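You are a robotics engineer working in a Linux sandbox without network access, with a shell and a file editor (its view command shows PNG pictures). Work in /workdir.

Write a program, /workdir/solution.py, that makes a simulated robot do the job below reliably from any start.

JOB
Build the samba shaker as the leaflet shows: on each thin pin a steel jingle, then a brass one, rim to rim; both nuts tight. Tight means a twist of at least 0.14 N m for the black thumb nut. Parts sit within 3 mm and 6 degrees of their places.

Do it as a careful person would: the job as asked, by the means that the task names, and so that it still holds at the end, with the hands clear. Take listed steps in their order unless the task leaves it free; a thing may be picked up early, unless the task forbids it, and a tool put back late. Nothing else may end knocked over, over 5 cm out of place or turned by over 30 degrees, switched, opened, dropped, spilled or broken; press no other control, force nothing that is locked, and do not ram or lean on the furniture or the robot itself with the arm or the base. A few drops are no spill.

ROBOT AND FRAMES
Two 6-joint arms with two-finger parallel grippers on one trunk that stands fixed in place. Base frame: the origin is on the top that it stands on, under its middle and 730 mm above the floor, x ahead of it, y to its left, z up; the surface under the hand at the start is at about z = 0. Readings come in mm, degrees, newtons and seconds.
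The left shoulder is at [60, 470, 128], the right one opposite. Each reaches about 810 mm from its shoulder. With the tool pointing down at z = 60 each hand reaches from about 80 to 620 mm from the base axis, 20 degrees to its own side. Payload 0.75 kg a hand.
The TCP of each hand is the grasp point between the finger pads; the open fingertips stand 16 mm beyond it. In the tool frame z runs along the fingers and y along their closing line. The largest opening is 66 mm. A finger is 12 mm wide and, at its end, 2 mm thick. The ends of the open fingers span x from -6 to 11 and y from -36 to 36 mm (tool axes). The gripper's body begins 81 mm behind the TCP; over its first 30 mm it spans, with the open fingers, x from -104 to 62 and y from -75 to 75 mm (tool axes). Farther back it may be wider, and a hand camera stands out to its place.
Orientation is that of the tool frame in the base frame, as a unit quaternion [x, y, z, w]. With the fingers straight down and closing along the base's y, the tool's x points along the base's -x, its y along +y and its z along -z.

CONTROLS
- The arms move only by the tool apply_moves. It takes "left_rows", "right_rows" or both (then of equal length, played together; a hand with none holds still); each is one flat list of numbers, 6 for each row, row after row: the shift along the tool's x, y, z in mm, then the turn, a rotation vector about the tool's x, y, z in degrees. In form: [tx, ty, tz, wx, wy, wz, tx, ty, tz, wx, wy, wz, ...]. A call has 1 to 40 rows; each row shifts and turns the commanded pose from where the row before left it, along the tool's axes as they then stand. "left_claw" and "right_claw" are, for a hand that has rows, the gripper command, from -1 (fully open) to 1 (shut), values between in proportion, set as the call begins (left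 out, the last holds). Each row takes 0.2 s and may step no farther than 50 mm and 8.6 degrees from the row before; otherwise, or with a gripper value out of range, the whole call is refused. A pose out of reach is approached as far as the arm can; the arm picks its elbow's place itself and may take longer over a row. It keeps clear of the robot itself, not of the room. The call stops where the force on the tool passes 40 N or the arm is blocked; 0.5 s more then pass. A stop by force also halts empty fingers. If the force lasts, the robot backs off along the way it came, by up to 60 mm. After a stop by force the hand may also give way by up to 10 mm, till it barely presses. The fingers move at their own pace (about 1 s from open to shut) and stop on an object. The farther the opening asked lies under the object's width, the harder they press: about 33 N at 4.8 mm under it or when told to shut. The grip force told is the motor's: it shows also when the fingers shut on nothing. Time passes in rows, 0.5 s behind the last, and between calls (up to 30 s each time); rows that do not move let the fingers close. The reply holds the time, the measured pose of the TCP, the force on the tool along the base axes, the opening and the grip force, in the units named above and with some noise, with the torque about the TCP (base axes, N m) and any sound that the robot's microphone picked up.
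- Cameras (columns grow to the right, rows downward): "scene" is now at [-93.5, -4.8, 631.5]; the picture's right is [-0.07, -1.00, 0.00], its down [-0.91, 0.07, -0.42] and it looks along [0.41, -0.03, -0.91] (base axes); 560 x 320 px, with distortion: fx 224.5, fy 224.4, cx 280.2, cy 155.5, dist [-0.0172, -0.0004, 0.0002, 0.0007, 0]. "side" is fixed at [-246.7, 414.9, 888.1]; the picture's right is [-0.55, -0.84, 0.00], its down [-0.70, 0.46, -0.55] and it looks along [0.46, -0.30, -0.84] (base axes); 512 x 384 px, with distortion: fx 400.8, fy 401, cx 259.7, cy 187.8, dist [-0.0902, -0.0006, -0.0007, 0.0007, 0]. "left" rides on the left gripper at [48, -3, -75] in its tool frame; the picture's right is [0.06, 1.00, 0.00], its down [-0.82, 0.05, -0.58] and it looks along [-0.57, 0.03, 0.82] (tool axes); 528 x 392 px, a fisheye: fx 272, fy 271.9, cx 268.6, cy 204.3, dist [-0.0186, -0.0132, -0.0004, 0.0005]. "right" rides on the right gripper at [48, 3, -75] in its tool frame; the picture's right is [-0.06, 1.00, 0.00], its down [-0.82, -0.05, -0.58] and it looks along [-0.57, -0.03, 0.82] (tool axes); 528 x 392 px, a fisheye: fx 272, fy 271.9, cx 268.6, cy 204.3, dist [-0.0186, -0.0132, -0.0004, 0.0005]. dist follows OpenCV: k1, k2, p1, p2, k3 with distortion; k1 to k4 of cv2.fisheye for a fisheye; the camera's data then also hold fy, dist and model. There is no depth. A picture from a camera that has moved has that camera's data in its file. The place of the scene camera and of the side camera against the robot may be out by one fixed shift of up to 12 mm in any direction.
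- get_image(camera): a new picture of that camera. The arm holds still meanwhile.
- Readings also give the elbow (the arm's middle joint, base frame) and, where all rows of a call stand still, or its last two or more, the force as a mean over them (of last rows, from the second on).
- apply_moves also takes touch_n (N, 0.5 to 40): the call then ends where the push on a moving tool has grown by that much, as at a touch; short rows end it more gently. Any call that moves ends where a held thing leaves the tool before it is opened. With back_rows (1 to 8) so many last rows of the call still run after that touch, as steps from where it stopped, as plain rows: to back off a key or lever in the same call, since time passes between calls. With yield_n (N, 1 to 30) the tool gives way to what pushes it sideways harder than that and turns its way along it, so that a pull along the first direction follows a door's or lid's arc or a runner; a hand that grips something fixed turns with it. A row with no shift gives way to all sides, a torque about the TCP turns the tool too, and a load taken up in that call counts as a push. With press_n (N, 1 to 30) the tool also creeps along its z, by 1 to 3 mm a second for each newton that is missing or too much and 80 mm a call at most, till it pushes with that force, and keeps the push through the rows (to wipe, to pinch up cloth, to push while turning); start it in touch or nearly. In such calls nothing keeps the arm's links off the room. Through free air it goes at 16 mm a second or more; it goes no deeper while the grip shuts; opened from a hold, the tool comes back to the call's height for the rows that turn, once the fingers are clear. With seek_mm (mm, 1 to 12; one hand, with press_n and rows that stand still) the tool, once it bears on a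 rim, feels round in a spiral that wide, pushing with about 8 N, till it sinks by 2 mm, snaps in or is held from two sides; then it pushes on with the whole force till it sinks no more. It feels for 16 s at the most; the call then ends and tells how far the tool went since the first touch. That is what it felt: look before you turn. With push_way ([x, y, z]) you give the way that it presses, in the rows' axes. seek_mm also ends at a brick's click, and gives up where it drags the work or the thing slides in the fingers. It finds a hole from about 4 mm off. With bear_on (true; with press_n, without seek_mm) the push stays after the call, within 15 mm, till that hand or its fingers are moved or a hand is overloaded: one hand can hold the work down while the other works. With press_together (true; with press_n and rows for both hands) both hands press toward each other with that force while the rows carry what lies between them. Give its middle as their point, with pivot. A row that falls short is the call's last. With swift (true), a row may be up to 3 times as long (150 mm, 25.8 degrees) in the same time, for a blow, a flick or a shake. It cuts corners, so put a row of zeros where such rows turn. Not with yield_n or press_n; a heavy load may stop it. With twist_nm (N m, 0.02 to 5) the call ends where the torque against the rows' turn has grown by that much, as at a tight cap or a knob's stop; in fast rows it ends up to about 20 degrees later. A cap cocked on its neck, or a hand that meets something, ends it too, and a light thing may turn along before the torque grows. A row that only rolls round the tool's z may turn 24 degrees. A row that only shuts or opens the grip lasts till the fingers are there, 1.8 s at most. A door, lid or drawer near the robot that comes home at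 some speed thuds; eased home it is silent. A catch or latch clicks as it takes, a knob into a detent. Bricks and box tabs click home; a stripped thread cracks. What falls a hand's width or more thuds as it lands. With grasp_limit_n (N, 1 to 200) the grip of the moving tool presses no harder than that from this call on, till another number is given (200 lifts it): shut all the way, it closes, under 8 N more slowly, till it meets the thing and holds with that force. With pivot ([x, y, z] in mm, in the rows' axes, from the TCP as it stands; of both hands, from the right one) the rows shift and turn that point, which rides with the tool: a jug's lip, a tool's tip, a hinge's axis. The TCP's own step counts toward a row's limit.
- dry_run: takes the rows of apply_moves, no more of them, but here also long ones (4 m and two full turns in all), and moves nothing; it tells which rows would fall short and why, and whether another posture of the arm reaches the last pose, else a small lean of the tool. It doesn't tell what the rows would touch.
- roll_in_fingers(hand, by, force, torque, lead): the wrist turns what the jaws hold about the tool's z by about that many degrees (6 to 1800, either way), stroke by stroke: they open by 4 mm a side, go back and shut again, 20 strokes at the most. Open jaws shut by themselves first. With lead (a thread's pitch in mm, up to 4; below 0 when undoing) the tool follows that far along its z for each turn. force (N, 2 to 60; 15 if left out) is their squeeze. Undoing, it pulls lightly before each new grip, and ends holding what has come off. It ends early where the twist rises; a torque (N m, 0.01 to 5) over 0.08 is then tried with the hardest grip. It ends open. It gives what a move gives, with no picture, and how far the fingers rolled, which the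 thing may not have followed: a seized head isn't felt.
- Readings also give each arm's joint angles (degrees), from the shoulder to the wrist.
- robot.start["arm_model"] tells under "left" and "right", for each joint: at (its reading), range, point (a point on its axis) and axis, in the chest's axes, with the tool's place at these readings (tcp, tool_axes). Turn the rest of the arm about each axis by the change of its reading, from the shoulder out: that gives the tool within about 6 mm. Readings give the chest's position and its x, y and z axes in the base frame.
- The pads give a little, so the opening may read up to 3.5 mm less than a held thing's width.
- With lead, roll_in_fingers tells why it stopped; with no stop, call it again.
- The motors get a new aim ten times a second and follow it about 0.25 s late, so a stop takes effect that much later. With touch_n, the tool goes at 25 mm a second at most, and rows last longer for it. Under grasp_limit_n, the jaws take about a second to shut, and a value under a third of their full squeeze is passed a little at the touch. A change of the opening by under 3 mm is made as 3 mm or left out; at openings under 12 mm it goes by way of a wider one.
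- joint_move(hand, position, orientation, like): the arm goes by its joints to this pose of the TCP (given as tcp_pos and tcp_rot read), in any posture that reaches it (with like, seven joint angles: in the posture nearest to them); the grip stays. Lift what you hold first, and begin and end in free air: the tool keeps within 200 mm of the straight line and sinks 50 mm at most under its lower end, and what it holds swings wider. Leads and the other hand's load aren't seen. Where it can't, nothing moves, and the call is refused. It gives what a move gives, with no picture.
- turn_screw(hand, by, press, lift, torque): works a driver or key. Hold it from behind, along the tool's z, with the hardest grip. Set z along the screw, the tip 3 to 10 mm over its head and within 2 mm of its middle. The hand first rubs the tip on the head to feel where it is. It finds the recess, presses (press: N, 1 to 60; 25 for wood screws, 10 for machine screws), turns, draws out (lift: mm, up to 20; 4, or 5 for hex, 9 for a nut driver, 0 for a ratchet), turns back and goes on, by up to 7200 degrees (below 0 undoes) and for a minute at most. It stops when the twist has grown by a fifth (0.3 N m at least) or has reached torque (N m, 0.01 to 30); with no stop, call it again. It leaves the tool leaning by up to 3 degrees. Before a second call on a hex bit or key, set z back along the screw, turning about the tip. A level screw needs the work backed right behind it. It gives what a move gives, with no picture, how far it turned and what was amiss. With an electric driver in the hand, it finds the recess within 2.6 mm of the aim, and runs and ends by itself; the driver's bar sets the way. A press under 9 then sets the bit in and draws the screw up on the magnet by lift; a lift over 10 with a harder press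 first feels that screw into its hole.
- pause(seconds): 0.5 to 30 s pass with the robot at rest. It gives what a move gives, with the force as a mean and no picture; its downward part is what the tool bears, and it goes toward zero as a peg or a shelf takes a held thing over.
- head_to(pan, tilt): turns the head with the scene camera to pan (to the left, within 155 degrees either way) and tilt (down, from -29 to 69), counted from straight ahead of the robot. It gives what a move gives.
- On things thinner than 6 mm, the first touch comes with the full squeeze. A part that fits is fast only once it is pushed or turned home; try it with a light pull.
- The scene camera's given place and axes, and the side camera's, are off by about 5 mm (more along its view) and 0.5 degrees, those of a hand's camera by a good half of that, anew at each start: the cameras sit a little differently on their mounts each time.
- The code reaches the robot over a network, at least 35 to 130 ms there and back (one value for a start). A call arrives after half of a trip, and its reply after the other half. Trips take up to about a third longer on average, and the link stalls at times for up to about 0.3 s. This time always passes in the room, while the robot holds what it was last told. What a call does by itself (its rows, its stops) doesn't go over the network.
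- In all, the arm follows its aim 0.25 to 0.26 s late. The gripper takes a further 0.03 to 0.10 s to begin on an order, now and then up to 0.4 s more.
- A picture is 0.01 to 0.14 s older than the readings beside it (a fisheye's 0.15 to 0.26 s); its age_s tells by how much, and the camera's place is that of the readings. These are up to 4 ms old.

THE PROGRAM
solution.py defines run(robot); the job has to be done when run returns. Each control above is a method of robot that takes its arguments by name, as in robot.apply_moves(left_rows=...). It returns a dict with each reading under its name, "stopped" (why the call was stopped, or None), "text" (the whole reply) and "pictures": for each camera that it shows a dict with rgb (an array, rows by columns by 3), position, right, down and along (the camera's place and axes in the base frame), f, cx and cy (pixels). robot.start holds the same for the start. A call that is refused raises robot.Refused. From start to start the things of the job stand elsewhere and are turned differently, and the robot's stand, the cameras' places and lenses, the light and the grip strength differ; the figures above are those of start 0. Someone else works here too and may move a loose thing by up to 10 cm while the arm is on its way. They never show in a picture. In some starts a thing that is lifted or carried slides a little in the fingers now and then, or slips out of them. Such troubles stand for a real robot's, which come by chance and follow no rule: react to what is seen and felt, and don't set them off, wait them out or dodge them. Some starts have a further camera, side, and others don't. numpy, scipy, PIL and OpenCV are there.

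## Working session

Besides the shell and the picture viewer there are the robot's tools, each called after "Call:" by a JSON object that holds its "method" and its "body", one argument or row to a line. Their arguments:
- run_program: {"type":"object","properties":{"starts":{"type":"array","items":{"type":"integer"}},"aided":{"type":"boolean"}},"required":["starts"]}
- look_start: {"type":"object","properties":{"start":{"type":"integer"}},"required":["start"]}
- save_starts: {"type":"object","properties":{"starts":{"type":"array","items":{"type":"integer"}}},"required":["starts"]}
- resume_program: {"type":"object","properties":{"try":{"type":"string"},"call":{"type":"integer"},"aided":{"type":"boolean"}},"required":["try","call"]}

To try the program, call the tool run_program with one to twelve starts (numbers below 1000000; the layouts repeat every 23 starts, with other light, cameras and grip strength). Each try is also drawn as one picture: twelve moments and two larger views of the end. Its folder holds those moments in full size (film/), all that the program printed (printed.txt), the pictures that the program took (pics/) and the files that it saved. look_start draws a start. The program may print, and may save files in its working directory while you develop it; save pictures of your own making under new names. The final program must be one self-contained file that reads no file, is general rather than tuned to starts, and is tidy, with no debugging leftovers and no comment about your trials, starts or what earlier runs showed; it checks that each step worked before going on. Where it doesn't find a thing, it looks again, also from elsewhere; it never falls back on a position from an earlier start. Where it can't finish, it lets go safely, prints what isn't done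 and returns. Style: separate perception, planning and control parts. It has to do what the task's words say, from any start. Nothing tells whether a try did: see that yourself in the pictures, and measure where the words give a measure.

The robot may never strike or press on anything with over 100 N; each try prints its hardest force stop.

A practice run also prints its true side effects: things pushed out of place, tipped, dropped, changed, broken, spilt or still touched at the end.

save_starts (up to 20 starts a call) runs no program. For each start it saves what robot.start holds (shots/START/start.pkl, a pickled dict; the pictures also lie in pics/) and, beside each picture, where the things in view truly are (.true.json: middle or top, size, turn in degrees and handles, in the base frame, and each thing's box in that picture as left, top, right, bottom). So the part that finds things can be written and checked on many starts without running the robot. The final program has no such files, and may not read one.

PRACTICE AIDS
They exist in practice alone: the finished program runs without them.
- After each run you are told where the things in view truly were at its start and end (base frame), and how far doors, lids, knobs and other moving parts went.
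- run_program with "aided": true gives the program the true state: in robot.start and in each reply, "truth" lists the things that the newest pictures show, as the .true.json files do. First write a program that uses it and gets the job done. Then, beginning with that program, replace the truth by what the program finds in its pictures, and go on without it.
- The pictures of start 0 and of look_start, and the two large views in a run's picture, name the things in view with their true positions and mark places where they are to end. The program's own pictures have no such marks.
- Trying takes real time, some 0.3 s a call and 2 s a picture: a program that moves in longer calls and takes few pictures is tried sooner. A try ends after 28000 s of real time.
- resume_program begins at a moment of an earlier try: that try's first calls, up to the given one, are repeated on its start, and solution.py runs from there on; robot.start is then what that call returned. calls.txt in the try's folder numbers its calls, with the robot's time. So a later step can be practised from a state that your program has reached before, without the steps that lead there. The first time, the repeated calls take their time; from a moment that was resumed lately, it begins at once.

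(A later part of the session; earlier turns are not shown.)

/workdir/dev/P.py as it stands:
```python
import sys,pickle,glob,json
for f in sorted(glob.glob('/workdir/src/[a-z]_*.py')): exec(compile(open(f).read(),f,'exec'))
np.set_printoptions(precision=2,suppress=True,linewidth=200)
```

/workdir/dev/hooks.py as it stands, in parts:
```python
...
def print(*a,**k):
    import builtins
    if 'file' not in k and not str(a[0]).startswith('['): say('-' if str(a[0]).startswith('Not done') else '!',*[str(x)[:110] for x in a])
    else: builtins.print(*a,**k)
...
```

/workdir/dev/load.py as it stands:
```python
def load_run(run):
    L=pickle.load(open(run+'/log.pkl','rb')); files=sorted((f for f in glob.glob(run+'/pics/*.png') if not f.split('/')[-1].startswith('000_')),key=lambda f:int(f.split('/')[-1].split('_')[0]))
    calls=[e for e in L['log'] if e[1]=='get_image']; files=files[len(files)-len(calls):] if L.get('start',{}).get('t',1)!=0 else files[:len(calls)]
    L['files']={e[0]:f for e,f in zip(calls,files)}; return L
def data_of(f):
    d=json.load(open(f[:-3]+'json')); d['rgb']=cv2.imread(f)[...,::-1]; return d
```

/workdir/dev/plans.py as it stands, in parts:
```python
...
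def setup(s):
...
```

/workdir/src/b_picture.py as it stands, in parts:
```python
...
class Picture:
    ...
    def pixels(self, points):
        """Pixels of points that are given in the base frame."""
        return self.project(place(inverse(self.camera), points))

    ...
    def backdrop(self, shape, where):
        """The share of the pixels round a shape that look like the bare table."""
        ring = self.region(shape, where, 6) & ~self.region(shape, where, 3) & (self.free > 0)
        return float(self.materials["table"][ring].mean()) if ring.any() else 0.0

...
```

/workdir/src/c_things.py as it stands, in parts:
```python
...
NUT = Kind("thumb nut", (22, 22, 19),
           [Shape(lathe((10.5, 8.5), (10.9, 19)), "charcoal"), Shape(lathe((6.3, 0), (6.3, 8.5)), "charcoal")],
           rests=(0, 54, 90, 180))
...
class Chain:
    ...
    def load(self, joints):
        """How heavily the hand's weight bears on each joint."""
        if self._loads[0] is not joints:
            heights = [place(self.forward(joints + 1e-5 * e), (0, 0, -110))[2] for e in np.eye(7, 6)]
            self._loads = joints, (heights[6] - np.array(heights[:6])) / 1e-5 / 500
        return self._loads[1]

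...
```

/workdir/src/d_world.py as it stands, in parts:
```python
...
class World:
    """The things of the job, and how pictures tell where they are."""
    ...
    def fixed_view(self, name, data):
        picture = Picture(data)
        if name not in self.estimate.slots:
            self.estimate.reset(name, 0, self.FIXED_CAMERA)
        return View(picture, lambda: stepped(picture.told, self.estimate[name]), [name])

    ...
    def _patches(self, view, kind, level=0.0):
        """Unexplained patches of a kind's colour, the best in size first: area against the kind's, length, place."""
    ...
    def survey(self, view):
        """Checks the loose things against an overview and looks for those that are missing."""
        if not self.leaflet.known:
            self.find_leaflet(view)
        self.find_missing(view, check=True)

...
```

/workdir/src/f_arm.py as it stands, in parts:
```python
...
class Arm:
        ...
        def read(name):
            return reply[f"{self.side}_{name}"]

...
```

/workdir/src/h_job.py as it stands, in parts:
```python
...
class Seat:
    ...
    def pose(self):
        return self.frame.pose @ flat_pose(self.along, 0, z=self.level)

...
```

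View /workdir/view/m1.png

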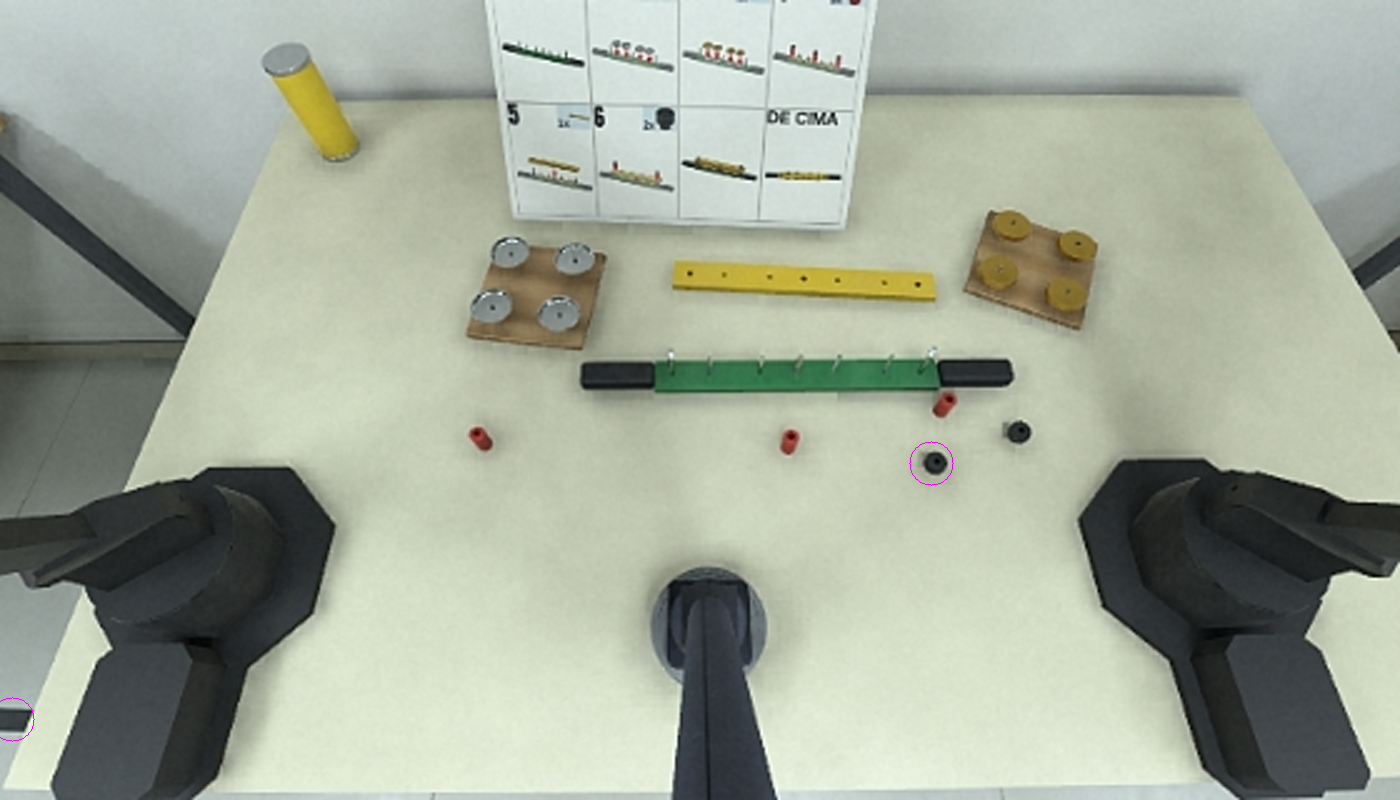

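```bash
cd /workdir; wc -l src/*; cat src/d_world.py
```

```text
    92 src/a_geom.py
   323 src/b_picture.py
   270 src/c_things.py
   314 src/d_world.py
   308 src/e_plan.py
   237 src/f_arm.py
   445 src/g_bench.py
   147 src/h_job.py
  2136 total


class View:
    """A picture, the camera's pose as the estimate has it, and what rides in front of the camera."""

    def __init__(self, picture, camera, keys, riders=(), joints=None):
        self.picture, self.camera, self.keys = picture, camera, keys
        self.riders, self.joints, self.found = list(riders), joints, {}

    def aim(self, covers=()):
        """Brings the picture up to date with the estimate and hides what may cover a thing."""
        picture = self.picture
        picture.camera, picture.free = self.camera(), picture.lit.copy()
        for shape, where in self.riders:
            picture.hide(shape, where())
        for thing, shapes in covers:
            where = thing.pose
            for shape in shapes:
                picture.hide(shape, where, 2)
        return picture


class World:
    """The things of the job, and how pictures tell where they are."""

    FIXED_CAMERA = np.r_[8, 8, 9, np.radians([0.5, 0.5, 0.5])]

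    def __init__(self):
        self.estimate = Estimate()
        self.leaflet, self.frame, self.rail = (Thing(self.estimate, k) for k in (LEAFLET, FRAME, RAIL))
        self.boards = [Thing(self.estimate, BOARD) for _ in range(2)]
        counts = {STEEL: 4, BRASS: 4, SPACER: 3, NUT: 2}
        self.parts = [self.rail] + [Thing(self.estimate, k) for k, n in counts.items() for _ in range(n)]
        self.everything = [self.leaflet, self.frame] + self.boards + self.parts

    @property
    def things(self):
        return [t for t in self.everything if t.known and (t.parent is None or t.parent.known)]

    def fixed_view(self, name, data):
        picture = Picture(data)
        if name not in self.estimate.slots:
            self.estimate.reset(name, 0, self.FIXED_CAMERA)
        return View(picture, lambda: stepped(picture.told, self.estimate[name]), [name])

    def _covers(self, thing):
        others = [t for t in self.things if t is not thing and t is not self.leaflet]
        top = thing.top if thing.known else thing.kind.height
        covers = [(t, [t.kind.shape]) for t in others if t.top > top + 1 and t.pose[2, 3] < top + 60]
        if self.frame.known and thing.parent is not self.frame:
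            covers.append((self.frame, FRAME.extras))
        return covers

    def measure(self, view, thing):
        """Fits a thing where it is expected: True if it is there, False if not, None if unseen."""
        def predict():
            return inverse(view.camera()) @ thing.pose

        keys, picture = view.keys + thing.keys, view.aim()
        outlines = [shape.silhouette(thing.pose, picture.camera, 0.05)[0] for shape in thing.kind.shapes]
        if not picture.shows(picture.pixels(np.vstack(outlines))).any():
            return None
        picture = view.aim(self._covers(thing))
        distance = np.linalg.norm(predict()[:3, 3])
        scale = picture.focal[0] / distance
        floor = np.diag(np.r_[[0.12 + distance / 1200] * 3, [0.002 if thing.kind.period else 0.05] * 3] ** 2)
        spread = self.estimate.spread(predict, keys) + floor
        for slack in (0, 8) if thing.kind.period else (0,):
            wider = spread + np.diag(np.square((slack, slack, 0, 0, 0, slack / 300)))
            doubt = np.sqrt(np.trace(wider[:3, :3]) + wider[5, 5] * (thing.kind.length / 2) ** 2)
            reach = np.clip(2.5 * doubt * scale + 3, 5, max(scale * max(thing.kind.width, 30), 5))
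            fit = Fit([picture], thing.kind.shapes, thing.pose, 4 * wider, reach)
            if fit.shown < (24 if thing.kind.period else 12):
                return False if slack else None
            if fit.convinces(0.75 if slack else 0.5) and picture.coverage(thing.kind.shapes, fit.pose) > 0.33:
                break
        else:
            return False
        seen = inverse(picture.camera) @ fit.pose
        surprise = step_between(predict(), seen)
        if surprise @ np.linalg.solve(spread, surprise) > 20:
            if thing.kind.period and (fit.shown < 70 or fit.support < 0.75):
                return None
            self.estimate.loosen(thing, abs(surprise[[0, 1, 5]]) + np.hypot(*surprise[:2]) * np.array([1, 1, 0]))
        self.estimate.fuse(predict, keys, seen, fit.information, fit.gradient, floor)
        return True

    def refresh(self, view):
        """Measures the large things that a view shows, which also corrects the camera's pose."""
        marks = [t for t in self.boards + [self.rail, self.frame] if t.known and t.parent is None and not t.astray]
        marks += [t for t in self.things if t.parent is self.frame and t.kind in (SPACER, RAIL)]
        return {thing: self.measure(view, thing) for thing in marks}

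    def shows_frame(self, view):
        """Whether a refreshed view has borne out the frame's place."""
        return any(found and self.frame in (thing, thing.parent) for thing, found in view.found.items())

    def sits_well(self, view, part):
        step = self.inspect(view, part)
        return step is not None and np.hypot(*step[:2]) < 3 and abs(step[2]) < 3.5

    def inspect(self, view, part):
        """How a part is seen to sit against its place, as a step; None if it isn't near there."""
        picture = view.aim(self._covers(part))
        spread = np.diag(np.r_[2.5, 2.5, 2, 0.08, 0.08, 0.02] ** 2)
        fit = Fit([picture], [part.kind.shape], part.pose, spread, 12)
        if fit.shown >= 12 and fit.support > 0.5 and picture.coverage(part.kind.shapes, fit.pose) > 0.33:
            return step_between(part.pose, fit.pose)
        return None

    def search(self, view, thing):
        """Looks all over a picture for a thing that stands on the table."""
        before = thing.pose if thing in self.estimate.slots else None
        thing.known = False
        kind, level = (RAIL, self.rail.level) if thing is self.rail.parent else (thing.kind, 0.0)
        for ratio, length, spot in self._patches(view, kind, level):
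            if kind.period:
                plausible = 0.7 < length / kind.length < 1.3
            else:
                plausible = view.picture.backdrop(kind.shape, spot) > 0.4
            if plausible and 0.4 < ratio < 1.8:
                yaw = yaw_of(spot)
                if before is not None and kind.period:
                    yaw = yaw_of(before) + wrapped(yaw - yaw_of(before), thing.kind.period)
                thing.put(*spot[:2, 3], yaw)
                if self.measure(view, thing):
                    return True
                thing.known = False
        return False

    def _unexplained(self, view, kind):
        """How much each pixel has a kind's colour and belongs to no known thing."""
        material = kind.shape.material
        alike = GREYS if material in GREYS else (material,)
        picture = view.aim([(t, [s for s in t.kind.shapes + t.kind.extras if s.material in alike or t is self.leaflet])
                            for t in self.things])
        return picture.materials[material] * picture.free

    def _patches(self, view, kind, level=0.0):
        """Unexplained patches of a kind's colour, the best in size first: area against the kind's, length, place."""
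        mask, picture, middle = self._unexplained(view, kind) > 0.5, view.picture, level + kind.height / 2
        outlines = [c[:, 0] for c in cv2.findContours(mask.astype(np.uint8), cv2.RETR_EXTERNAL, cv2.CHAIN_APPROX_NONE)[0]]
        outlines = [c for c in outlines if len(c) > 7 and on_table(picture.on_level(c, middle)).all()]
        if kind is FRAME and outlines:
            outlines.append(np.vstack(outlines))
        found = []
        for outline in outlines:
            (x, y), (length, width), angle = cv2.minAreaRect(picture.on_level(outline, middle)[:, :2].astype(np.float32))
            spot = flat_pose(x, y, np.radians(angle + 90 * (width > length)) * bool(kind.period), level)
            area = cv2.contourArea(cv2.convexHull(outline)) + len(outline) / 2
            found.append((area / max(picture.region(kind.shape, spot).sum(), 1), max(length, width), spot))
        return sorted(found, key=lambda patch: abs(np.log(patch[0])))

    def likely_spots(self, view, part):
        """Where a picture suggests that a stray part lies, the likeliest first."""
        found = [(abs(np.log(ratio)) + np.linalg.norm((spot - part.pose)[:2, 3]) / 150, spot)
                 for ratio, _, spot in self._patches(view, part.kind) if 0.15 < ratio < 2.5]
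        return [spot for _, spot in sorted(found, key=lambda entry: entry[0])[:3]]

    def _middle(self, views, kind, spot):
        """The point near a spot at which several views agree on a patch of a kind's colour."""
        places = np.mgrid[-45:46:3, -45:46:3, 3:70:3].reshape(3, -1).T + spot[:3, 3] * (1, 1, 0)
        cloud = 0.6 * (kind.shape.vertices - kind.shape.vertices.mean(0))
        cloud = place(flat_pose(0, 0, yaw_of(spot)), cloud[::max(1, len(cloud) // 12)])
        scores = np.mean([sample(self._unexplained(view, kind), view.picture.pixels(places[:, None] + cloud)).mean(1)
                          for view in views], 0)
        return places[scores > 0.92 * scores.max()].mean(0) if scores.max() > 0.2 else None

    @staticmethod
    def _best_fit(pictures, kind, room, middle, yaw):
        """The pose near a middle that best explains the pictures, with its merit.

        Leans of rest are preferred, and a pose is marked down as far as it floats or cuts into something."""
        options = []
        for leans, freedom, bonus in (((0, 40, 90, 140, 180), 0.3, 0), (kind.rests, 0.001, 0.08)):
            for attitude in kind.attitudes(leans, yaw):
                guess = pose(middle - attitude @ UP * kind.height / 2, attitude)
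                fit = Fit(pictures, kind.shapes, guess, leeway(attitude, 8, 8, freedom, 0.3), 19, 12 if kind.period else 36)
                body = place(fit.pose, kind.body)
                gap = min(room.clearance(body), body[:, 2].min())
                options.append((fit.pose, fit.support + bonus - 0.025 * max(0, min(gap - 1.5, 6), -gap - 1.5)))
        return max(options, key=lambda option: option[1])

    def identify(self, views, part, spot, room):
        """Finds from several close views how a stray part lies near a spot; tells whether it is there."""
        kind, lost_at = part.kind, part.pose
        middle = self._middle(views, kind, spot)
        if middle is None:
            return False
        part.lay(pose(middle - UP * kind.height / 2))
        pictures = [view.aim(self._covers(part)) for view in views]
        where, merit = self._best_fit(pictures, kind, room, middle, yaw_of(spot))
        if merit < 0.47 or np.mean([p.coverage(kind.shapes, where) for p in pictures]) < 0.33:
            part.lose(lost_at)
            return False
        if kind is SPACER and where[2, 2] < -0.1:
            where = where @ pose(UP * kind.height, turn((0, np.pi, 0)))
        lean, height = angle_between(where[:3, 2], UP), place(where, kind.body)[:, 2].min()
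        if not kind.period:
            where = pose(where[:3, 3], leaning(np.arctan2(where[1, 2], where[0, 2]), np.radians(lean)))
        on_table = height < 5 and min(abs(lean - rest) for rest in kind.rests) < 2
        part.lay(shifted(where, -UP * height * on_table), on_table)
        for board, peg, place_on_peg in self._pegs(kind):
            if lean < 5 and np.linalg.norm((where - place_on_peg)[:3, 3]) < 4:
                part.put(*peg, level=PEG_LEVELS[kind], parent=board, sigma=0.7)
        return True

    def find_leaflet(self, view):
        picture = view.aim()
        across = np.linspace(-200, 200, 15)
        inside = [(x, 6, 12) for x in across] + [(x, z / 2, z) for x in (-198, 198) for z in (25, 50, 75)]
        outside = [(x, -12, 0) for x in across] + [(x, z / 2, z) for x in (-222, 222) for z in (0, 10, 20)]
        places = np.mgrid[300:800:8, -330:330:10, 0:1].reshape(3, -1).T
        best = (0.5,)
        for yaw in np.radians(np.arange(-110, -69, 4)):
            points = place(flat_pose(0, 0, yaw), inside + outside) + places[:, None]
            grey = sample(picture.materials["grey"], picture.pixels(points))
            scores = grey[:, :len(inside)].mean(1) - grey[:, len(inside):].mean(1)
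            best = max(best, (scores.max(), *places[scores > scores.max() - 0.02].mean(0)[:2], yaw))
        if len(best) > 1:
            self.leaflet.put(*best[1:])

    def _pegs(self, kind):
        """Each board and peg, with the pose that a jingle has on it."""
        boards = [board for board in self.boards if board.known and kind in PEG_LEVELS]
        return [(board, peg, board.pose @ flat_pose(*peg, z=PEG_LEVELS[kind])) for board in boards for peg in PEGS]

    def find_jingles(self, view):
        """Notes the jingles that lie on the boards' pegs."""
        picture = view.aim()
        for kind in PEG_LEVELS:
            for board, peg, where in self._pegs(kind):
                spare = [t for t in self.parts if t.kind is kind and not (t.known or t.held or t.astray)]
                taken = any(np.linalg.norm(t.pose[:2, 3] - where[:2, 3]) < 20 for t in self.things)
                if spare and not taken and picture.coverage(kind.shapes, where) > 0.5:
                    spare[0].put(*peg, level=PEG_LEVELS[kind], parent=board, sigma=0.7)

    def survey(self, view):
        """Checks the loose things against an overview and looks for those that are missing."""
        if not self.leaflet.known:
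            self.find_leaflet(view)
        self.find_missing(view, check=True)

    def find_missing(self, view, check=False):
        loose = [t for t in self.everything[1:] if t.parent is not self.frame and not t.held and not t.astray]
        for thing in (t for t in loose if t.kind.period and (check or not t.known)):
            seen = thing.known and self.measure(view, thing)
            before = thing.pose if thing.known and (seen is None or self.rail.astray) else None
            if not seen and not self.search(view, thing) and before is not None:
                thing.put(*before[:2, 3], yaw_of(before), sigma=5)
        small = [t for t in loose if not t.kind.period]
        gone = [(t, t.pose) for t in small if check and t in self.things and self.measure(view, t) is False]
        for thing, _ in gone:
            thing.known = False
        self.find_jingles(view)
        for thing in (t for t in small if not t.known and t.kind not in PEG_LEVELS):
            self.search(view, thing)
        for thing, where in gone:
            if not thing.known:
                thing.lose(where)


def on_table(spots):
    """Which spots lie on the part of the table where things may be."""
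    x, y = spots[..., 0], spots[..., 1]
    return (x > -180) & (x < 760) & (abs(y) < 720) & (np.hypot(x, y) > 35) & (np.hypot(x - 60, abs(y) - 470) > 85)


class HandEye:
    """The camera on one hand: its views of the table, of the fingers and of what they hold."""

    MOUNT = np.r_[2.5, 2.5, 2.5, np.radians([0.35, 0.35, 0.35])]

    def __init__(self, estimate, chain, side, reading, data):
        self.estimate, self.chain, self.key = estimate, chain, (side, "mount")
        first = Picture(data)
        self.told_mount, self.table = inverse(reading) @ first.told, first.table
        estimate.reset(self.key, 0, self.MOUNT)

    def mount(self):
        return stepped(self.told_mount, self.estimate[self.key])

    def view(self, data, joints, opening):
        self.chain.arrive(joints)
        fingers = [(shape, lambda: self.chain.true_tool(joints)) for shape in finger_shapes(opening, True)]
        return View(Picture(data, self.table), lambda: self.chain.true_tool(joints) @ self.mount(),
                    self.chain.keys + [self.key], fingers, joints)

    def measure_fingers(self, view, opening):
        """Learns from the fingertips' outlines where the camera sits on the hand."""
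        def predict():
            return inverse(self.mount())

        picture = view.picture
        picture.camera, picture.free = self.mount(), picture.lit.copy()
        floor = np.diag(np.r_[0.25, 0.25, 0.35, [0.004] * 3] ** 2)
        spread = self.estimate.spread(predict, [self.key]) + floor
        fit = Fit([picture], finger_shapes(opening, False), np.eye(4), spread, 20)
        if fit.support > 0.5:
            self.estimate.fuse(predict, [self.key], predict() @ fit.pose, fit.information, fit.gradient, floor)
        return fit.support > 0.5

    def measure_load(self, view, shape, hold, opening):
        """How a part lies in the tool frame, or None if askew, and whether it has clearly slid from a hold."""
        picture = view.picture
        picture.camera, picture.free = self.mount(), picture.lit.copy()
        for finger in finger_shapes(opening, True):
            picture.hide(finger, np.eye(4), 2)
        near, far = (Fit([picture], [shape], hold, np.diag(np.square(sigmas)), 18)
                     for sigmas in ((1, 0.5, 0.5, 0.01, 0.015, 0.01), (4, 1, 4, 0.04, 0.15, 0.04)))
        before, after = (picture.pixels(place(where, shape.vertices)) for where in (hold, far.pose))
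        if far.support > max(0.6, near.support + 0.2) and np.linalg.norm(after - before, axis=1).mean() > 4:
            return far.pose, True
        return near.pose if near.support > 0.6 else hold if near.support > 0.25 else None, False
```

```bash
cd /workdir; cat dev/t6.py; cat dev/build.sh; cat src/h_job.py; ls dev; ls shots | head -50
```

```text
exec(open('dev/P.py').read()); exec(open('dev/load.py').read()); exec(open('dev/plans.py').read().split("if __name__")[0].split('\n',1)[1])
def check(name,d,s):
    W=World(); v=W.fixed_view('scene',d); W.survey(v); _,T=setup(s); n0=[t for t in W.parts if t.astray]
    err=[min([np.linalg.norm((t.pose-u.pose)[:2,3]) for u in T if u.kind is t.kind] or [-1]) for t in W.things if t.kind is NUT]
    W.survey(W.fixed_view('scene',d))
    print(name,'missing',[t.kind.name for t in W.everything if not t.known],'nut err',np.round(err),'astray',[t.kind.name for t in W.parts if t.astray])
for i in range(12):
    L=pickle.load(open(f'runs/007_start{i}/log.pkl','rb')); check(i,[e for e in L if e.get('c')=='scene'][0]['r']['pictures']['scene'],i)
for s in range(12,23): check(s,pickle.load(open(f'shots/{s}/start.pkl','rb'))['pictures']['scene'],s)
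#!/bin/bash
cd /workdir; cat src/[a-z]_*.py > solution.py; for f in "$@"; do cat dev/$f.py >> solution.py; done; python3 -m py_compile solution.py && wc -l solution.py


# ======================================================================================
# THE JOB
# ======================================================================================


class Seat:
    """A part's place on the frame."""

    def __init__(self, frame, kind, along, level):
        self.frame, self.kind, self.along, self.level = frame, kind, along, level
        self.pin_top = STUD_TOP if along in STUDS or kind is RAIL else PIN_TOP
        self.near_enough = {NUT: 1.8, RAIL: 4.5}.get(kind, 6.5)
        self.part, self.tight = None, kind is not NUT

    def __str__(self):
        return f"{self.kind.name} at {self.along:+.0f} mm along the frame"

    @property
    def pose(self):
        return self.frame.pose @ flat_pose(self.along, 0, z=self.level)

    @property
    def filled(self):
        return self.part is not None and self.part.parent is self.frame

    @property
    def done(self):
        return self.filled and self.tight

    def fits(self, part):
        """Whether a part that was found by itself lies in this seat."""
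        shift = (part.pose - self.pose)[:3, 3]
        return np.hypot(*shift[:2]) < 3.5 and -7 < shift[2] < 3 and angle_between(part.pose[:3, 2], UP) < 12

    def take(self, part):
        part.put(self.along, 0, level=self.level, parent=self.frame, sigma=0.6)
        self.part, part.astray = part, False


class Job:
    """The leaflet's steps in their order, each tried again after a mishap."""

    ATTEMPTS = 14

    def __init__(self, robot):
        self.bench = Bench(robot)
        self.world = self.bench.world
        steps = ((STEEL, THIN_PINS, BAR_TOP), (BRASS, THIN_PINS, BAR_TOP + STEEL.height),
                 (SPACER, (0.0,) + STUDS, BAR_TOP), (RAIL, (0.0,), RAIL_TOP - RAIL.height), (NUT, STUDS, THREAD_START))
        self.seats = [Seat(self.world.frame, kind, x, level) for kind, places, level in steps for x in places]
        self.transfer = None

    def spare(self, kind):
        return [t for t in self.world.things if t.kind is kind and t.parent is not self.world.frame]

    def gather(self, kind):
        """Makes sure that the whereabouts of all stray parts, and of one part of a kind at least, are known."""
        for _ in range(2):
            missing = [t for t in self.world.parts if t.kind is kind and not t.known]
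            if not any(t.astray for t in missing) and not self.bench.find(lambda: self.spare(kind)):
                missing[0].lose(self.world.frame.pose)
            for part in self.world.parts:
                if part.astray and not part.known:
                    self.bench.track_down(part)
            if self.spare(kind):
                return
        raise Unfinished(f"no {kind.name} is to be seen")

    def plan(self, seat):
        """The cheapest way to bring a part to a seat, or else a step nearer to it; stray parts go first."""
        planners = [TransferPlanner(self.bench.arms, self.bench.room(t), t, seat.pose) for t in self.spare(seat.kind)]
        for group in ([p for p in planners if p.part.astray], [p for p in planners if not p.part.astray]):
            for way in (TransferPlanner.mounting, TransferPlanner.relay, TransferPlanner.tipping) * bool(group):
                transfer, part = min(((way(p), p.part) for p in group), key=lambda entry: entry[0].cost)
                if transfer.cost < np.inf:
                    return transfer, part
        raise Unfinished(f"no {seat.kind.name} can be brought to its place")

    def advance(self, seat):
        """Does the next thing that a seat needs."""
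        bench, world = self.bench, self.world
        if not bench.find(lambda: world.frame.known):
            raise Unfinished("the frame is nowhere to be seen")
        if seat.filled:
            seat.tight = NutDriver(bench, seat).tighten()
            return
        carrier = next((arm for arm in bench.arms if arm.load is not None), None)
        if carrier is None:
            self.gather(seat.kind)
            for part in filter(seat.fits, self.spare(seat.kind)):
                seat.take(part)
                return
            self.transfer, part = self.plan(seat)
            bench.pick(self.transfer, part)
        elif self.transfer is None or (carrier.askew and self.transfer.spot is None):
            bench.set_down(carrier)
            return
        if self.transfer.spot is not None:
            transfer, self.transfer = self.transfer, None
            bench.put_down(transfer.arm, held_pose(transfer, transfer.spot))
            return
        mounter = (RailMounter if seat.kind is RAIL else Mounter)(bench, self.transfer, seat)
        seat.take(mounter.mount())
        if not mounter.sits_well(seat.part):
            seat.part.lose(seat.pose)

    def persist(self, step, done):
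        """Repeats a step, with a fresh start after each mishap; tells whether it got done."""
        troubled = False
        for _ in range(self.ATTEMPTS):
            try:
                if troubled:
                    self.bench.recover()
                troubled = False
                step()
                if done():
                    return True
            except Mishap as mishap:
                print(f"Trying again: {mishap}")
                troubled = True
        return False

    def fill(self, seat):
        if not seat.done and not self.persist(lambda: self.advance(seat), lambda: seat.done):
            raise Unfinished(f"the {seat} could not be fitted")

    def assemble(self):
        for seat in self.seats:
            self.fill(seat)

    def build(self):
        try:
            if not self.persist(self.bench.calibrate, lambda: True):
                raise Unfinished("the hands can't look round")
            self.assemble()
        except Unfinished as trouble:
            print(f"Giving up: {trouble}")
        if not self.persist(self.bench.withdraw, lambda: True):
            print("The hands could not be withdrawn")
        for seat in (s for s in self.seats if not s.done):
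            print(f"Not done: the {seat}")


def run(robot):
    Job(robot).build()
P.py
a1.py
a2.py
a3.py
ba.pkl
ba.py
ba2.py
ba3.py
build.sh
collect.py
draw.py
ed.py
fing.py
fing2.py
hand.py
hj.py
hooks.py
ident.py
ins.py
jdata.py
jn.py
jplot.py
jt.py
kfit.py
kin.py
lead.py
load.py
m.py
mont.py
pk.py
plans.py
plot.py
q1.py
q2.py
q3.py
q4.py
q5.py
q6.py
q7.py
raw.py
rect.py
replay.py
resume.txt
show.sh
summ.py
t1.py
t2.py
t3.py
t4.py
t5.py
t6.py
tc.py
tr.py
tz.py
v0.py
x1.py
x2.py
x3.py
xlib.py
0
1
10
11
12
13
14
15
16
17
18
19
2
20
21
22
3
4
5
6
7
8
9
```

```bash
cd /workdir; cat src/g_bench.py
```

```text
# ======================================================================================
# CONTROL: the single actions of the two arms at the table
# ======================================================================================


class Bench:
    """Looking round, and taking things up and putting them down."""

    def __init__(self, robot):
        self.robot, self.world = robot, World()
        self.arms = [Arm(robot, side, self.world.estimate) for side in ("left", "right")]
        self.active = list(self.arms)

    def room(self, without=None):
        return Room([t for t in self.world.things if t is not without])

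    def park(self, arm):
        if arm in self.active:
            heading = np.sign(arm.chain.shoulder[1]) * 0.6
            point = place(flat_pose(*arm.chain.shoulder[:2], heading), (225, 0, 260))
            arm.travel(self.room(), tool_pose(point, heading))
            self.active.remove(arm)

    def use(self, arm):
        """Clears the table for one arm."""
        for other in self.arms:
            if other is not arm:
                self.park(other)
        self.active = [arm]

    def fixed_view(self, camera):
        return self.world.fixed_view(camera, self.robot.get_image(camera=camera)["pictures"][camera])

    def overview(self):
        """Parks both arms and checks where everything is."""
        for arm in self.arms:
            self.park(arm)
        view = self.fixed_view("scene")
        self.world.survey(view)
        return view

    def look_from(self, arm, viewpoint):
        """A hand camera's view from as near a viewpoint as the arm safely gets."""
        self.use(arm)
        arm.travel(self.room(), drawn_clear(arm.chain, self.room(), viewpoint))
        return self.look(arm)

    def other_views(self):
        """Views of the table from ever new places."""
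        if "side" in self.robot.start["pictures"]:
            yield self.fixed_view("side")
        for arm in self.arms:
            side = np.sign(arm.chain.shoulder[1])
            for bearing, span in ((0.2, 300), (-0.6, 400), (-1.1, 400), (-1.5, 330), (-2.0, 330), (0.9, 280)):
                point = place(flat_pose(*arm.chain.shoulder[:2], side * bearing), (span, 0, 240))
                yield self.look_from(arm, tool_pose(point, side * bearing, 0.15))

    def find(self, found):
        """Looks for missing things, also from elsewhere, until `found` says that it is enough."""
        if not found():
            self.overview()
        if not found():
            for view in self.other_views():
                self.world.find_missing(view)
                if found():
                    break
        return found()

    def examine(self, part, spot):
        """Looks closely at a spot and tells whether a stray part is there."""
        arm = min(self.arms, key=lambda a: np.linalg.norm(spot[:3, 3] - a.chain.shoulder))
        arm.set_opening(66)
        views = [self.look_from(arm, viewpoint) for viewpoint in plan_viewpoints(arm.chain, spot)]
        return self.world.identify(views, part, spot, self.room())

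    def track_down(self, part):
        """Looks for a part that may lie anywhere and anyhow, first where it is likely, then from elsewhere."""
        tried = []
        for view in itertools.chain([self.overview()], self.other_views()):
            for spot in self.world.likely_spots(view, part) + [part.pose]:
                if all(np.linalg.norm((spot - other)[:2, 3]) > 25 for other in tried):
                    tried.append(spot)
                    if self.examine(part, spot):
                        return
        part.astray = False

    def calibrate(self):
        """Learns from views of the large things where the hands and the cameras truly are."""
        self.robot.head_to(pan=0, tilt=62)
        for arm in self.arms:
            inward = (arm.chain.shoulder - arm.tool[:3, 3]) * (1, 1, 0) * max(0, 1 - 330 / arm.span())
            arm.line(shifted(arm.tool, inward + UP * max(0, 260 - arm.tool[2, 3])), opening=66)
        scene, views = self.overview(), []
        if not self.find(lambda: self.world.frame.known):
            raise Unfinished("the frame is nowhere to be seen")
        for arm in self.arms:
            near = min((place(self.world.frame.pose, (x, 0, 0)) for x in (-150, 150)),
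                       key=lambda p: np.linalg.norm(p - arm.chain.shoulder))
            heading = outward(arm.chain, near)
            span = np.linalg.norm((near - arm.chain.shoulder)[:2])
            for more, height, roll, tilt in ((-20, 200, 0, 0), (20, 150, 1.3, 0), (60, 130, -1.3, 0), (90, 120, 0, 0.2)):
                point = place(flat_pose(*arm.chain.shoulder[:2], heading), (np.clip(span + more, 220, 520), 0, height))
                views.append((arm, self.look_from(arm, tool_pose(point, heading + roll, tilt))))
        self.world.estimate.doubt_all()
        self.world.refresh(scene)
        for index, (arm, view) in enumerate(views):
            arm.chain.arrive(view.joints)
            if index % 4 == 0:
                arm.eye.measure_fingers(view, arm.opening)
            self.world.refresh(view)

    def look(self, arm):
        """A hand camera's view, with the load and the large things in it measured."""
        view = arm.look()
        if arm.load is not None:
            kind = arm.load.kind
            if not arm.grips(GRIPS[kind].width):
                raise Mishap(f"the {kind.name} has slipped out")
            hold, slid = arm.eye.measure_load(view, kind.shape, arm.first_hold, arm.opening)
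            if hold is not None:
                arm.hold, arm.first_hold = hold, hold if slid else arm.first_hold
            elif not arm.askew:
                arm.askew = True
                raise Mishap(f"the {kind.name} sits askew in the fingers")
            view.riders.append((kind.shape, lambda: arm.chain.true_tool(view.joints) @ arm.hold))
        view.found = self.world.refresh(view)
        return view

    def check_frame(self, arm):
        view = self.look(arm)
        if not self.world.shows_frame(view):
            raise Mishap("the frame is not where it was")
        return view

    def sight(self, arm, part):
        """Measures a part from where the hand is; tells whether its place is borne out, None if it doesn't show.

        A small part that is far from where it was may have been knocked over, and counts as astray."""
        view, before = self.look(arm), part.pose
        found = self.world.measure(view, part)
        if not found and view.found.get(part.parent) is False:
            raise Mishap(f"the {part.parent.kind.name} is not where it was")
        shift = np.linalg.norm((part.pose - before)[:3, 3])
        if found is False or (shift > (4 if part.parent else 9) and not part.kind.period):
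            if part.astray or not part.kind.period:
                part.lose(before)
            raise Mishap(f"the {part.kind.name} is not where it was")
        return shift < 2.5 if found else None

    def approach(self, transfer, part):
        """Brings the open fingers round a part."""
        arm, grip = transfer.arm, GRIPS[part.kind]

        def grasp():
            return grasp_pose(part.kind, part.pose, transfer.take_heading, transfer.tilt)

        self.use(arm)
        arm.travel(self.room(), carry_pose(grasp()), opening=grip.opening)
        sightings = [self.sight(arm, part)]
        while len(sightings) < 2 or (sightings[-1] is False and len(sightings) < 4):
            arm.line(backed_off(grasp(), part.top - place(grasp(), (4, 0, FINGERTIP))[2] + 8))
            sightings.append(self.sight(arm, part))
        if set(sightings) == {None} and not part.astray:
            part.lose(part.pose)
            raise Mishap(f"the {part.kind.name} doesn't show")
        arm.line(backed_off(grasp(), 1), 6)
        arm.settle(grasp(), grip.tool_point, 0.8, 1.1, 0.02 if part.kind.period else 0.1)

    def pick(self, transfer, part):
        arm, grip = transfer.arm, GRIPS[part.kind]
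        part.failed_grasps.append(transfer)
        self.approach(transfer, part)
        hold = inverse(arm.tool) @ part.pose
        hold[1, 3] -= place(hold, UP * grip.height)[1]
        arm.set_opening(0)
        if not arm.grips(grip.width):
            part.lose(part.pose)
            raise Mishap(f"the fingers have missed the {part.kind.name}")
        arm.load, arm.hold, arm.first_hold, part.held, part.known = part, hold, hold, True, False
        part.failed_grasps.clear()
        arm.rise()
        self.look(arm)

    def release(self, arm):
        """Lets go of a part, which counts as astray until it has been seen."""
        part, where = arm.load, arm.load_pose
        arm.set_opening(GRIPS[part.kind].width + 8)
        arm.load, arm.askew = None, False
        part.lose(where)
        return part

    def put_down(self, arm, goal):
        """Lowers a held part to where a pose of the tool has it, or until it bears, and lets go."""
        where = goal @ arm.hold
        self.use(arm)
        arm.travel(self.room(), carry_pose(goal, arm.load.kind, arm.hold))
        self.look(arm)
        goal = where @ inverse(arm.hold)
        arm.poise(goal, 26 if arm.askew else 8)
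        arm.dip(goal, arm.hold[:3, 3], 2, patience=2)
        self.release(arm)
        arm.rise()

    def set_down(self, arm):
        goal = plan_set_down(arm, self.room())
        if goal is None:
            raise Mishap(f"there is no room to put the {arm.load.kind.name} down")
        self.put_down(arm, goal)

    def recover(self):
        """After a mishap: lets go of all but a well held part, rises and looks at everything anew."""
        for arm in self.active:
            if arm.load is not None and not arm.grips(GRIPS[arm.load.kind].width):
                self.release(arm)
            if arm.load is None:
                arm.set_opening(min(66, max(arm.opening + 8, 32)))
            arm.rise()
        if self.world.frame.known:
            self.world.estimate.loosen(self.world.frame, (3, 3, 0.02))
        self.overview()

    def withdraw(self):
        """Puts down or lets go of what the hands hold, and parks them."""
        for arm in self.arms:
            if arm.load is not None:
                self.set_down(arm)
        self.recover()


class Mounter:
    """Slips a held part over its pin, by light pecks."""

    AIMS = [(0, 0)] * 3 + [(1.2 * np.cos(a), 1.2 * np.sin(a)) for a in np.radians([0, 180, 60, 240, 120, 300])]
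    PECKS_PER_APPROACH, YAW_TOLERANCE, ENTRY = 3, 0.1, 8.5

    def __init__(self, bench, transfer, seat):
        self.bench, self.transfer, self.seat = bench, transfer, seat
        self.arm, self.world, self.frame = transfer.arm, bench.world, bench.world.frame
        self.touch = seat.pin_top - seat.kind.mouth

    def above(self, height, along=0.0, aside=0.0):
        return held_pose(self.transfer, self.frame.pose @ flat_pose(self.seat.along + along, aside, z=height))

    @property
    def mouth(self):
        return place(self.arm.hold, UP * self.seat.kind.mouth)

    @property
    def gap(self):
        """How far the part is over its seat."""
        return self.arm.load_pose[2, 3] - self.seat.level

    def lookout(self):
        """A pose near the seat from which the whole frame shows."""
        return plan_lookout(self.arm.chain, self.bench.room(), self.above(CLEAR_HEIGHT), self.frame.pose)

    def look_closely(self):
        self.bench.check_frame(self.arm)

    def lower(self, aim):
        """Lowers the part through the top of its pin and, if it gets in, on to just over its seat."""
        arm, goal = self.arm, self.above(self.touch, *aim)
        arm.settle(goal, self.mouth, yaw=self.YAW_TOLERANCE)
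        if arm.dip(goal, self.mouth, self.ENTRY, self.YAW_TOLERANCE) > self.ENTRY and self.gap > 4:
            arm.line(self.above(self.seat.level + 2.5), 6, free=False)

    def peck(self, aim):
        """Tries once to bring the part down to its seat and tells whether it is there."""
        self.arm.poise(self.above(self.touch), 7)
        self.arm.regain_step()
        self.look_closely()
        self.lower(aim)
        self.world.estimate.loosen(self.frame, (0.6, 0.6, 0.004))
        if self.gap < self.seat.near_enough + 2:
            self.bench.look(self.arm)
        return self.gap < self.seat.near_enough

    def mount(self):
        """Returns the part, let go at its seat."""
        arm, bench = self.arm, self.bench
        bench.use(arm)
        for index, aim in enumerate(self.AIMS):
            if index % self.PECKS_PER_APPROACH == 0:
                arm.travel(bench.room(), self.lookout())
                self.bench.check_frame(self.arm)
                arm.travel(bench.room(), self.above(CLEAR_HEIGHT))
            if self.peck(aim):
                return bench.release(arm)
        arm.askew = True
        raise Mishap(f"the {self.seat} doesn't go on")

    def sits_well(self, part):
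        """Looks, from several sides if need be, whether the part sits at its seat."""
        self.arm.rise()
        over = self.arm.tool
        for roll in (0, 0.8, -0.8):
            if roll:
                self.arm.travel(self.bench.room(), shifted(over @ flat_pose(0, 0, roll), UP * 10))
            if self.world.sits_well(self.bench.look(self.arm), part):
                return True
        return False


class RailMounter(Mounter):
    """The rail hides the frame from above and has seven holes to meet, so it is felt into place."""

    PECKS_PER_APPROACH, YAW_TOLERANCE = 1, 0.003

    def lookout(self):
        side = np.sign(place(inverse(self.frame.pose), self.arm.chain.shoulder)[1])
        return self.above(CLEAR_HEIGHT, aside=50 * side)

    def look_closely(self):
        self.bench.look(self.arm)

    def lower(self, aim):
        super().lower(aim)
        before = np.inf
        while 5 < self.gap < before - 3:
            before = self.gap
            self.arm.seek(3)
            self.world.estimate.loosen(self.frame, (4, 4, 0.02))
        if self.gap < 5 and self.arm.in_step:
            self.arm.dip(self.above(self.seat.level), self.mouth, 5)


class NutDriver:
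    """Screws a nut down with one hand while the other holds the frame by its far handle."""

    FIRM, TIGHT = 0.25, 0.18
    LAST_TURN, MOST_TURNS = np.radians(27), 11

    def __init__(self, bench, seat):
        self.bench, self.seat, self.nut = bench, seat, seat.part
        self.world, self.frame = bench.world, bench.world.frame
        self.arm = self.holder = None

    def handle(self, end):
        """The handle at the nut's end of the frame (1) or at the far one (-1)."""
        return self.frame.pose @ flat_pose(end * np.sign(self.seat.along) * HANDLE_MIDDLE, 0)

    def hold_frame(self, arm, end, tilt):
        grip, bench = GRIPS[FRAME], self.bench
        heading = best_grasp(arm.chain, bench.room(), FRAME, self.handle(end), tilt, grip.opening)[1]

        def grasp():
            return grasp_pose(FRAME, self.handle(end), heading, tilt)

        bench.use(arm)
        arm.travel(bench.room(), carry_pose(grasp()), opening=grip.opening)
        bench.check_frame(arm)
        arm.line(shifted(grasp(), UP * 30))
        if bench.look(arm).found[self.frame] is False:
            arm.rise()
            bench.check_frame(arm)
            arm.line(shifted(grasp(), UP * 30))
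        arm.line(shifted(grasp(), UP * 3), 10)
        arm.settle(grasp(), grip.tool_point, 0.8, 2.5)
        arm.set_opening(0)
        if not arm.grips(grip.width):
            raise Mishap("the fingers have missed the handle")
        self.world.estimate.loosen(self.frame, (1, 1, 0.006))

    def let_go(self, arm):
        arm.set_opening(GRIPS[FRAME].opening)
        arm.rise()
        self.world.estimate.loosen(self.frame, (1, 1, 0.006))

    def pull_closer(self):
        """Draws the frame lengthwise toward the arm that is to turn the nut."""
        arm = min(self.bench.arms, key=lambda a: np.linalg.norm(self.handle(1)[:3, 3] - a.chain.shoulder)
                  - np.linalg.norm(self.handle(-1)[:3, 3] - a.chain.shoulder))
        shift = unit((self.handle(1) - self.handle(-1))[:3, 3]) * 40
        self.hold_frame(arm, 1, TILTS[-2])
        arm.line(shifted(arm.tool, shift), 4, free=False)
        self.frame.put(*(self.frame.pose[:3, 3] + shift)[:2], yaw_of(self.frame.pose), sigma=8)
        self.let_go(arm)
        self.bench.overview()

    def grasp(self, heading):
        return grasp_pose(NUT, pose(self.nut.pose[:3, 3]), heading, 0)

    def reach_nut(self, heading):
        arm, bench = self.arm, self.bench
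        bench.active.append(arm)
        arm.travel(bench.room(), plan_lookout(arm.chain, bench.room(), carry_pose(self.grasp(heading)), self.frame.pose),
                   opening=GRIPS[NUT].opening)
        if self.world.inspect(bench.check_frame(arm), self.nut) is None:
            self.nut.lose(self.nut.pose)
            raise Mishap("the nut is not seen on its stud")
        arm.line(self.grasp(heading_of(arm.tool)), 8)

    def snug(self, friction):
        """Turns on by small steps until the nut is firm; returns the twist reached, in N m."""
        twists = [0.0]
        for _ in range(9):
            self.arm.roll(self.LAST_TURN / 9, 0.03)
            twists.append(self.arm.twist - friction)
            if np.mean(twists[-2:]) > self.FIRM:
                break
        return max(np.convolve(twists, (0.5, 0.5)))

    def screw_down(self, first, last):
        """Turns the nut stroke by stroke between two headings and tells whether it got tight."""
        arm, frictions, turned = self.arm, [], 0.0
        natural = (first + last) / 2
        while turned < 2 * np.pi * self.MOST_TURNS:
            arm.roll(natural + wrapped(heading_of(arm.tool) - natural) - first)
            frictions.append(abs(arm.twist))
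            self.world.estimate.loosen(self.frame, (1, 1, 0.004))
            self.bench.look(arm)
            arm.settle(self.grasp(first), GRIPS[NUT].tool_point, 1.2, 1.5, 0.1, 3)
            arm.set_opening(0)
            if not arm.grips(GRIPS[NUT].width):
                raise Mishap("the fingers have missed the nut")
            start, stroke = arm.joints, max(first - last - self.LAST_TURN, 0.5)
            stopped = arm.roll(stroke, 0.17, PITCH * stroke / (2 * np.pi), twist_nm=0.1)
            stroke = (arm.joints - start) @ arm.chain.roll
            turned += max(stroke, 1)
            tight = stopped and self.snug(np.mean(frictions)) > self.TIGHT
            self.nut.level = max(RAIL_TOP, self.nut.level - PITCH * stroke / (2 * np.pi))
            arm.set_opening(GRIPS[NUT].width + 11)
            if tight:
                return True
        return False

    def tighten(self):
        """Tells whether the nut ends tight and down on the rail."""
        roles = plan_roles(self.bench.arms, self.bench.room(), self.nut.pose, self.handle(-1))
        if roles is None:
            self.pull_closer()
            return False
        self.arm, self.holder, tilt = roles
        self.hold_frame(self.holder, -1, tilt)
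        first, last = plan_sweep(self.arm.chain, self.bench.room(self.nut), self.nut.pose)
        self.reach_nut((first + last) / 2)
        tight = self.screw_down(first, last)
        self.nut.level = RAIL_TOP
        self.arm.rise()
        self.let_go(self.holder)
        self.arm.travel(self.bench.room(), plan_lookout(
            self.arm.chain, self.bench.room(), carry_pose(self.grasp((first + last) / 2)), self.frame.pose))
        return self.world.sits_well(self.bench.look(self.arm), self.nut) and tight
```

```bash
cd /workdir; cat > dev/t7.py <<'EOF'
exec(open('dev/P.py').read()); exec(open('dev/load.py').read()); exec(open('dev/plans.py').read().split("if __name__")[0].split('\n',1)[1])
import collections
D=collections.defaultdict(list)
for s in range(23):
    _,T=setup(s)
    for t in T: D[t.kind.name].append(t.pose[:2,3])
for k,v in D.items():
    v=np.array(v); print(k,v.min(0).round(),v.max(0).round())
L=pickle.load(open(f'runs/007_start9/log.pkl','rb')); d=[e for e in L if e.get('c')=='scene'][0]['r']['pictures']['scene']
W=World(); v=W.fixed_view('scene',d); W.survey(v)
for t in W.things: print(t.kind.name,t.pose[:3,3].round())
for t in W.things:
    if t.kind is NUT: t.known=False
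for r,l,s in W._patches(v,NUT): print(round(r,2),round(l),s[:2,3].round(),round(v.picture.backdrop(NUT.shape,s),2))
img=d['rgb'][...,::-1].copy(); img=cv2.resize(img,None,fx=2,fy=2)
for x in range(-200,801,100):
    p=v.picture.pixels(np.array([(x,y,0) for y in range(-700,701,20)],float))*2
    cv2.polylines(img,[p.astype(np.int32)],False,(0,255,0),1)
for y in range(-700,701,100):
    p=v.picture.pixels(np.array([(x,y,0) for x in range(-200,801,20)],float))*2
    cv2.polylines(img,[p.astype(np.int32)],False,(0,255,0),1)
cv2.imwrite('view/t7.png',img)
EOF
OMP_NUM_THREADS=1 python3 dev/t7.py
```

```text
frame [ 129. -157.] [315.  99.]
steel jingle [250.  86.] [503. 429.]
brass jingle [ 167. -509.] [ 527. -155.]
spacer [ -69. -506.] [587. 403.]
rail [  60. -203.] [459. 105.]
thumb nut [  -6. -559.] [591.  40.]
peg board [ 330. -213.] [460. 319.]
leaflet [484.  30.   0.]
frame [ 257. -104.    0.]
peg board [ 407. -401.    0.]
peg board [366. 192.   0.]
rail [ 386. -121.    0.]
steel jingle [410. 226.  24.]
steel jingle [400. 149.  24.]
steel jingle [333. 236.  24.]
steel jingle [323. 159.  24.]
brass jingle [ 458. -381.   19.]
brass jingle [ 426. -452.   19.]
brass jingle [ 387. -349.   19.]
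brass jingle [ 355. -421.   19.]
spacer [ 217. -258.    0.]
spacer [177. 227.   0.]
spacer [174. -91.   0.]
thumb nut [-88. 601.   0.]
thumb nut [ 151. -236.    0.]
0.78 27 [-87. 603.] 0.51
0.71 21 [ 154. -240.] 1.0
0.69 22 [ 187. -333.] 1.0
107.16 361 [ 37. 493.] 0.0
112.26 349 [  33. -497.] 0.0
```

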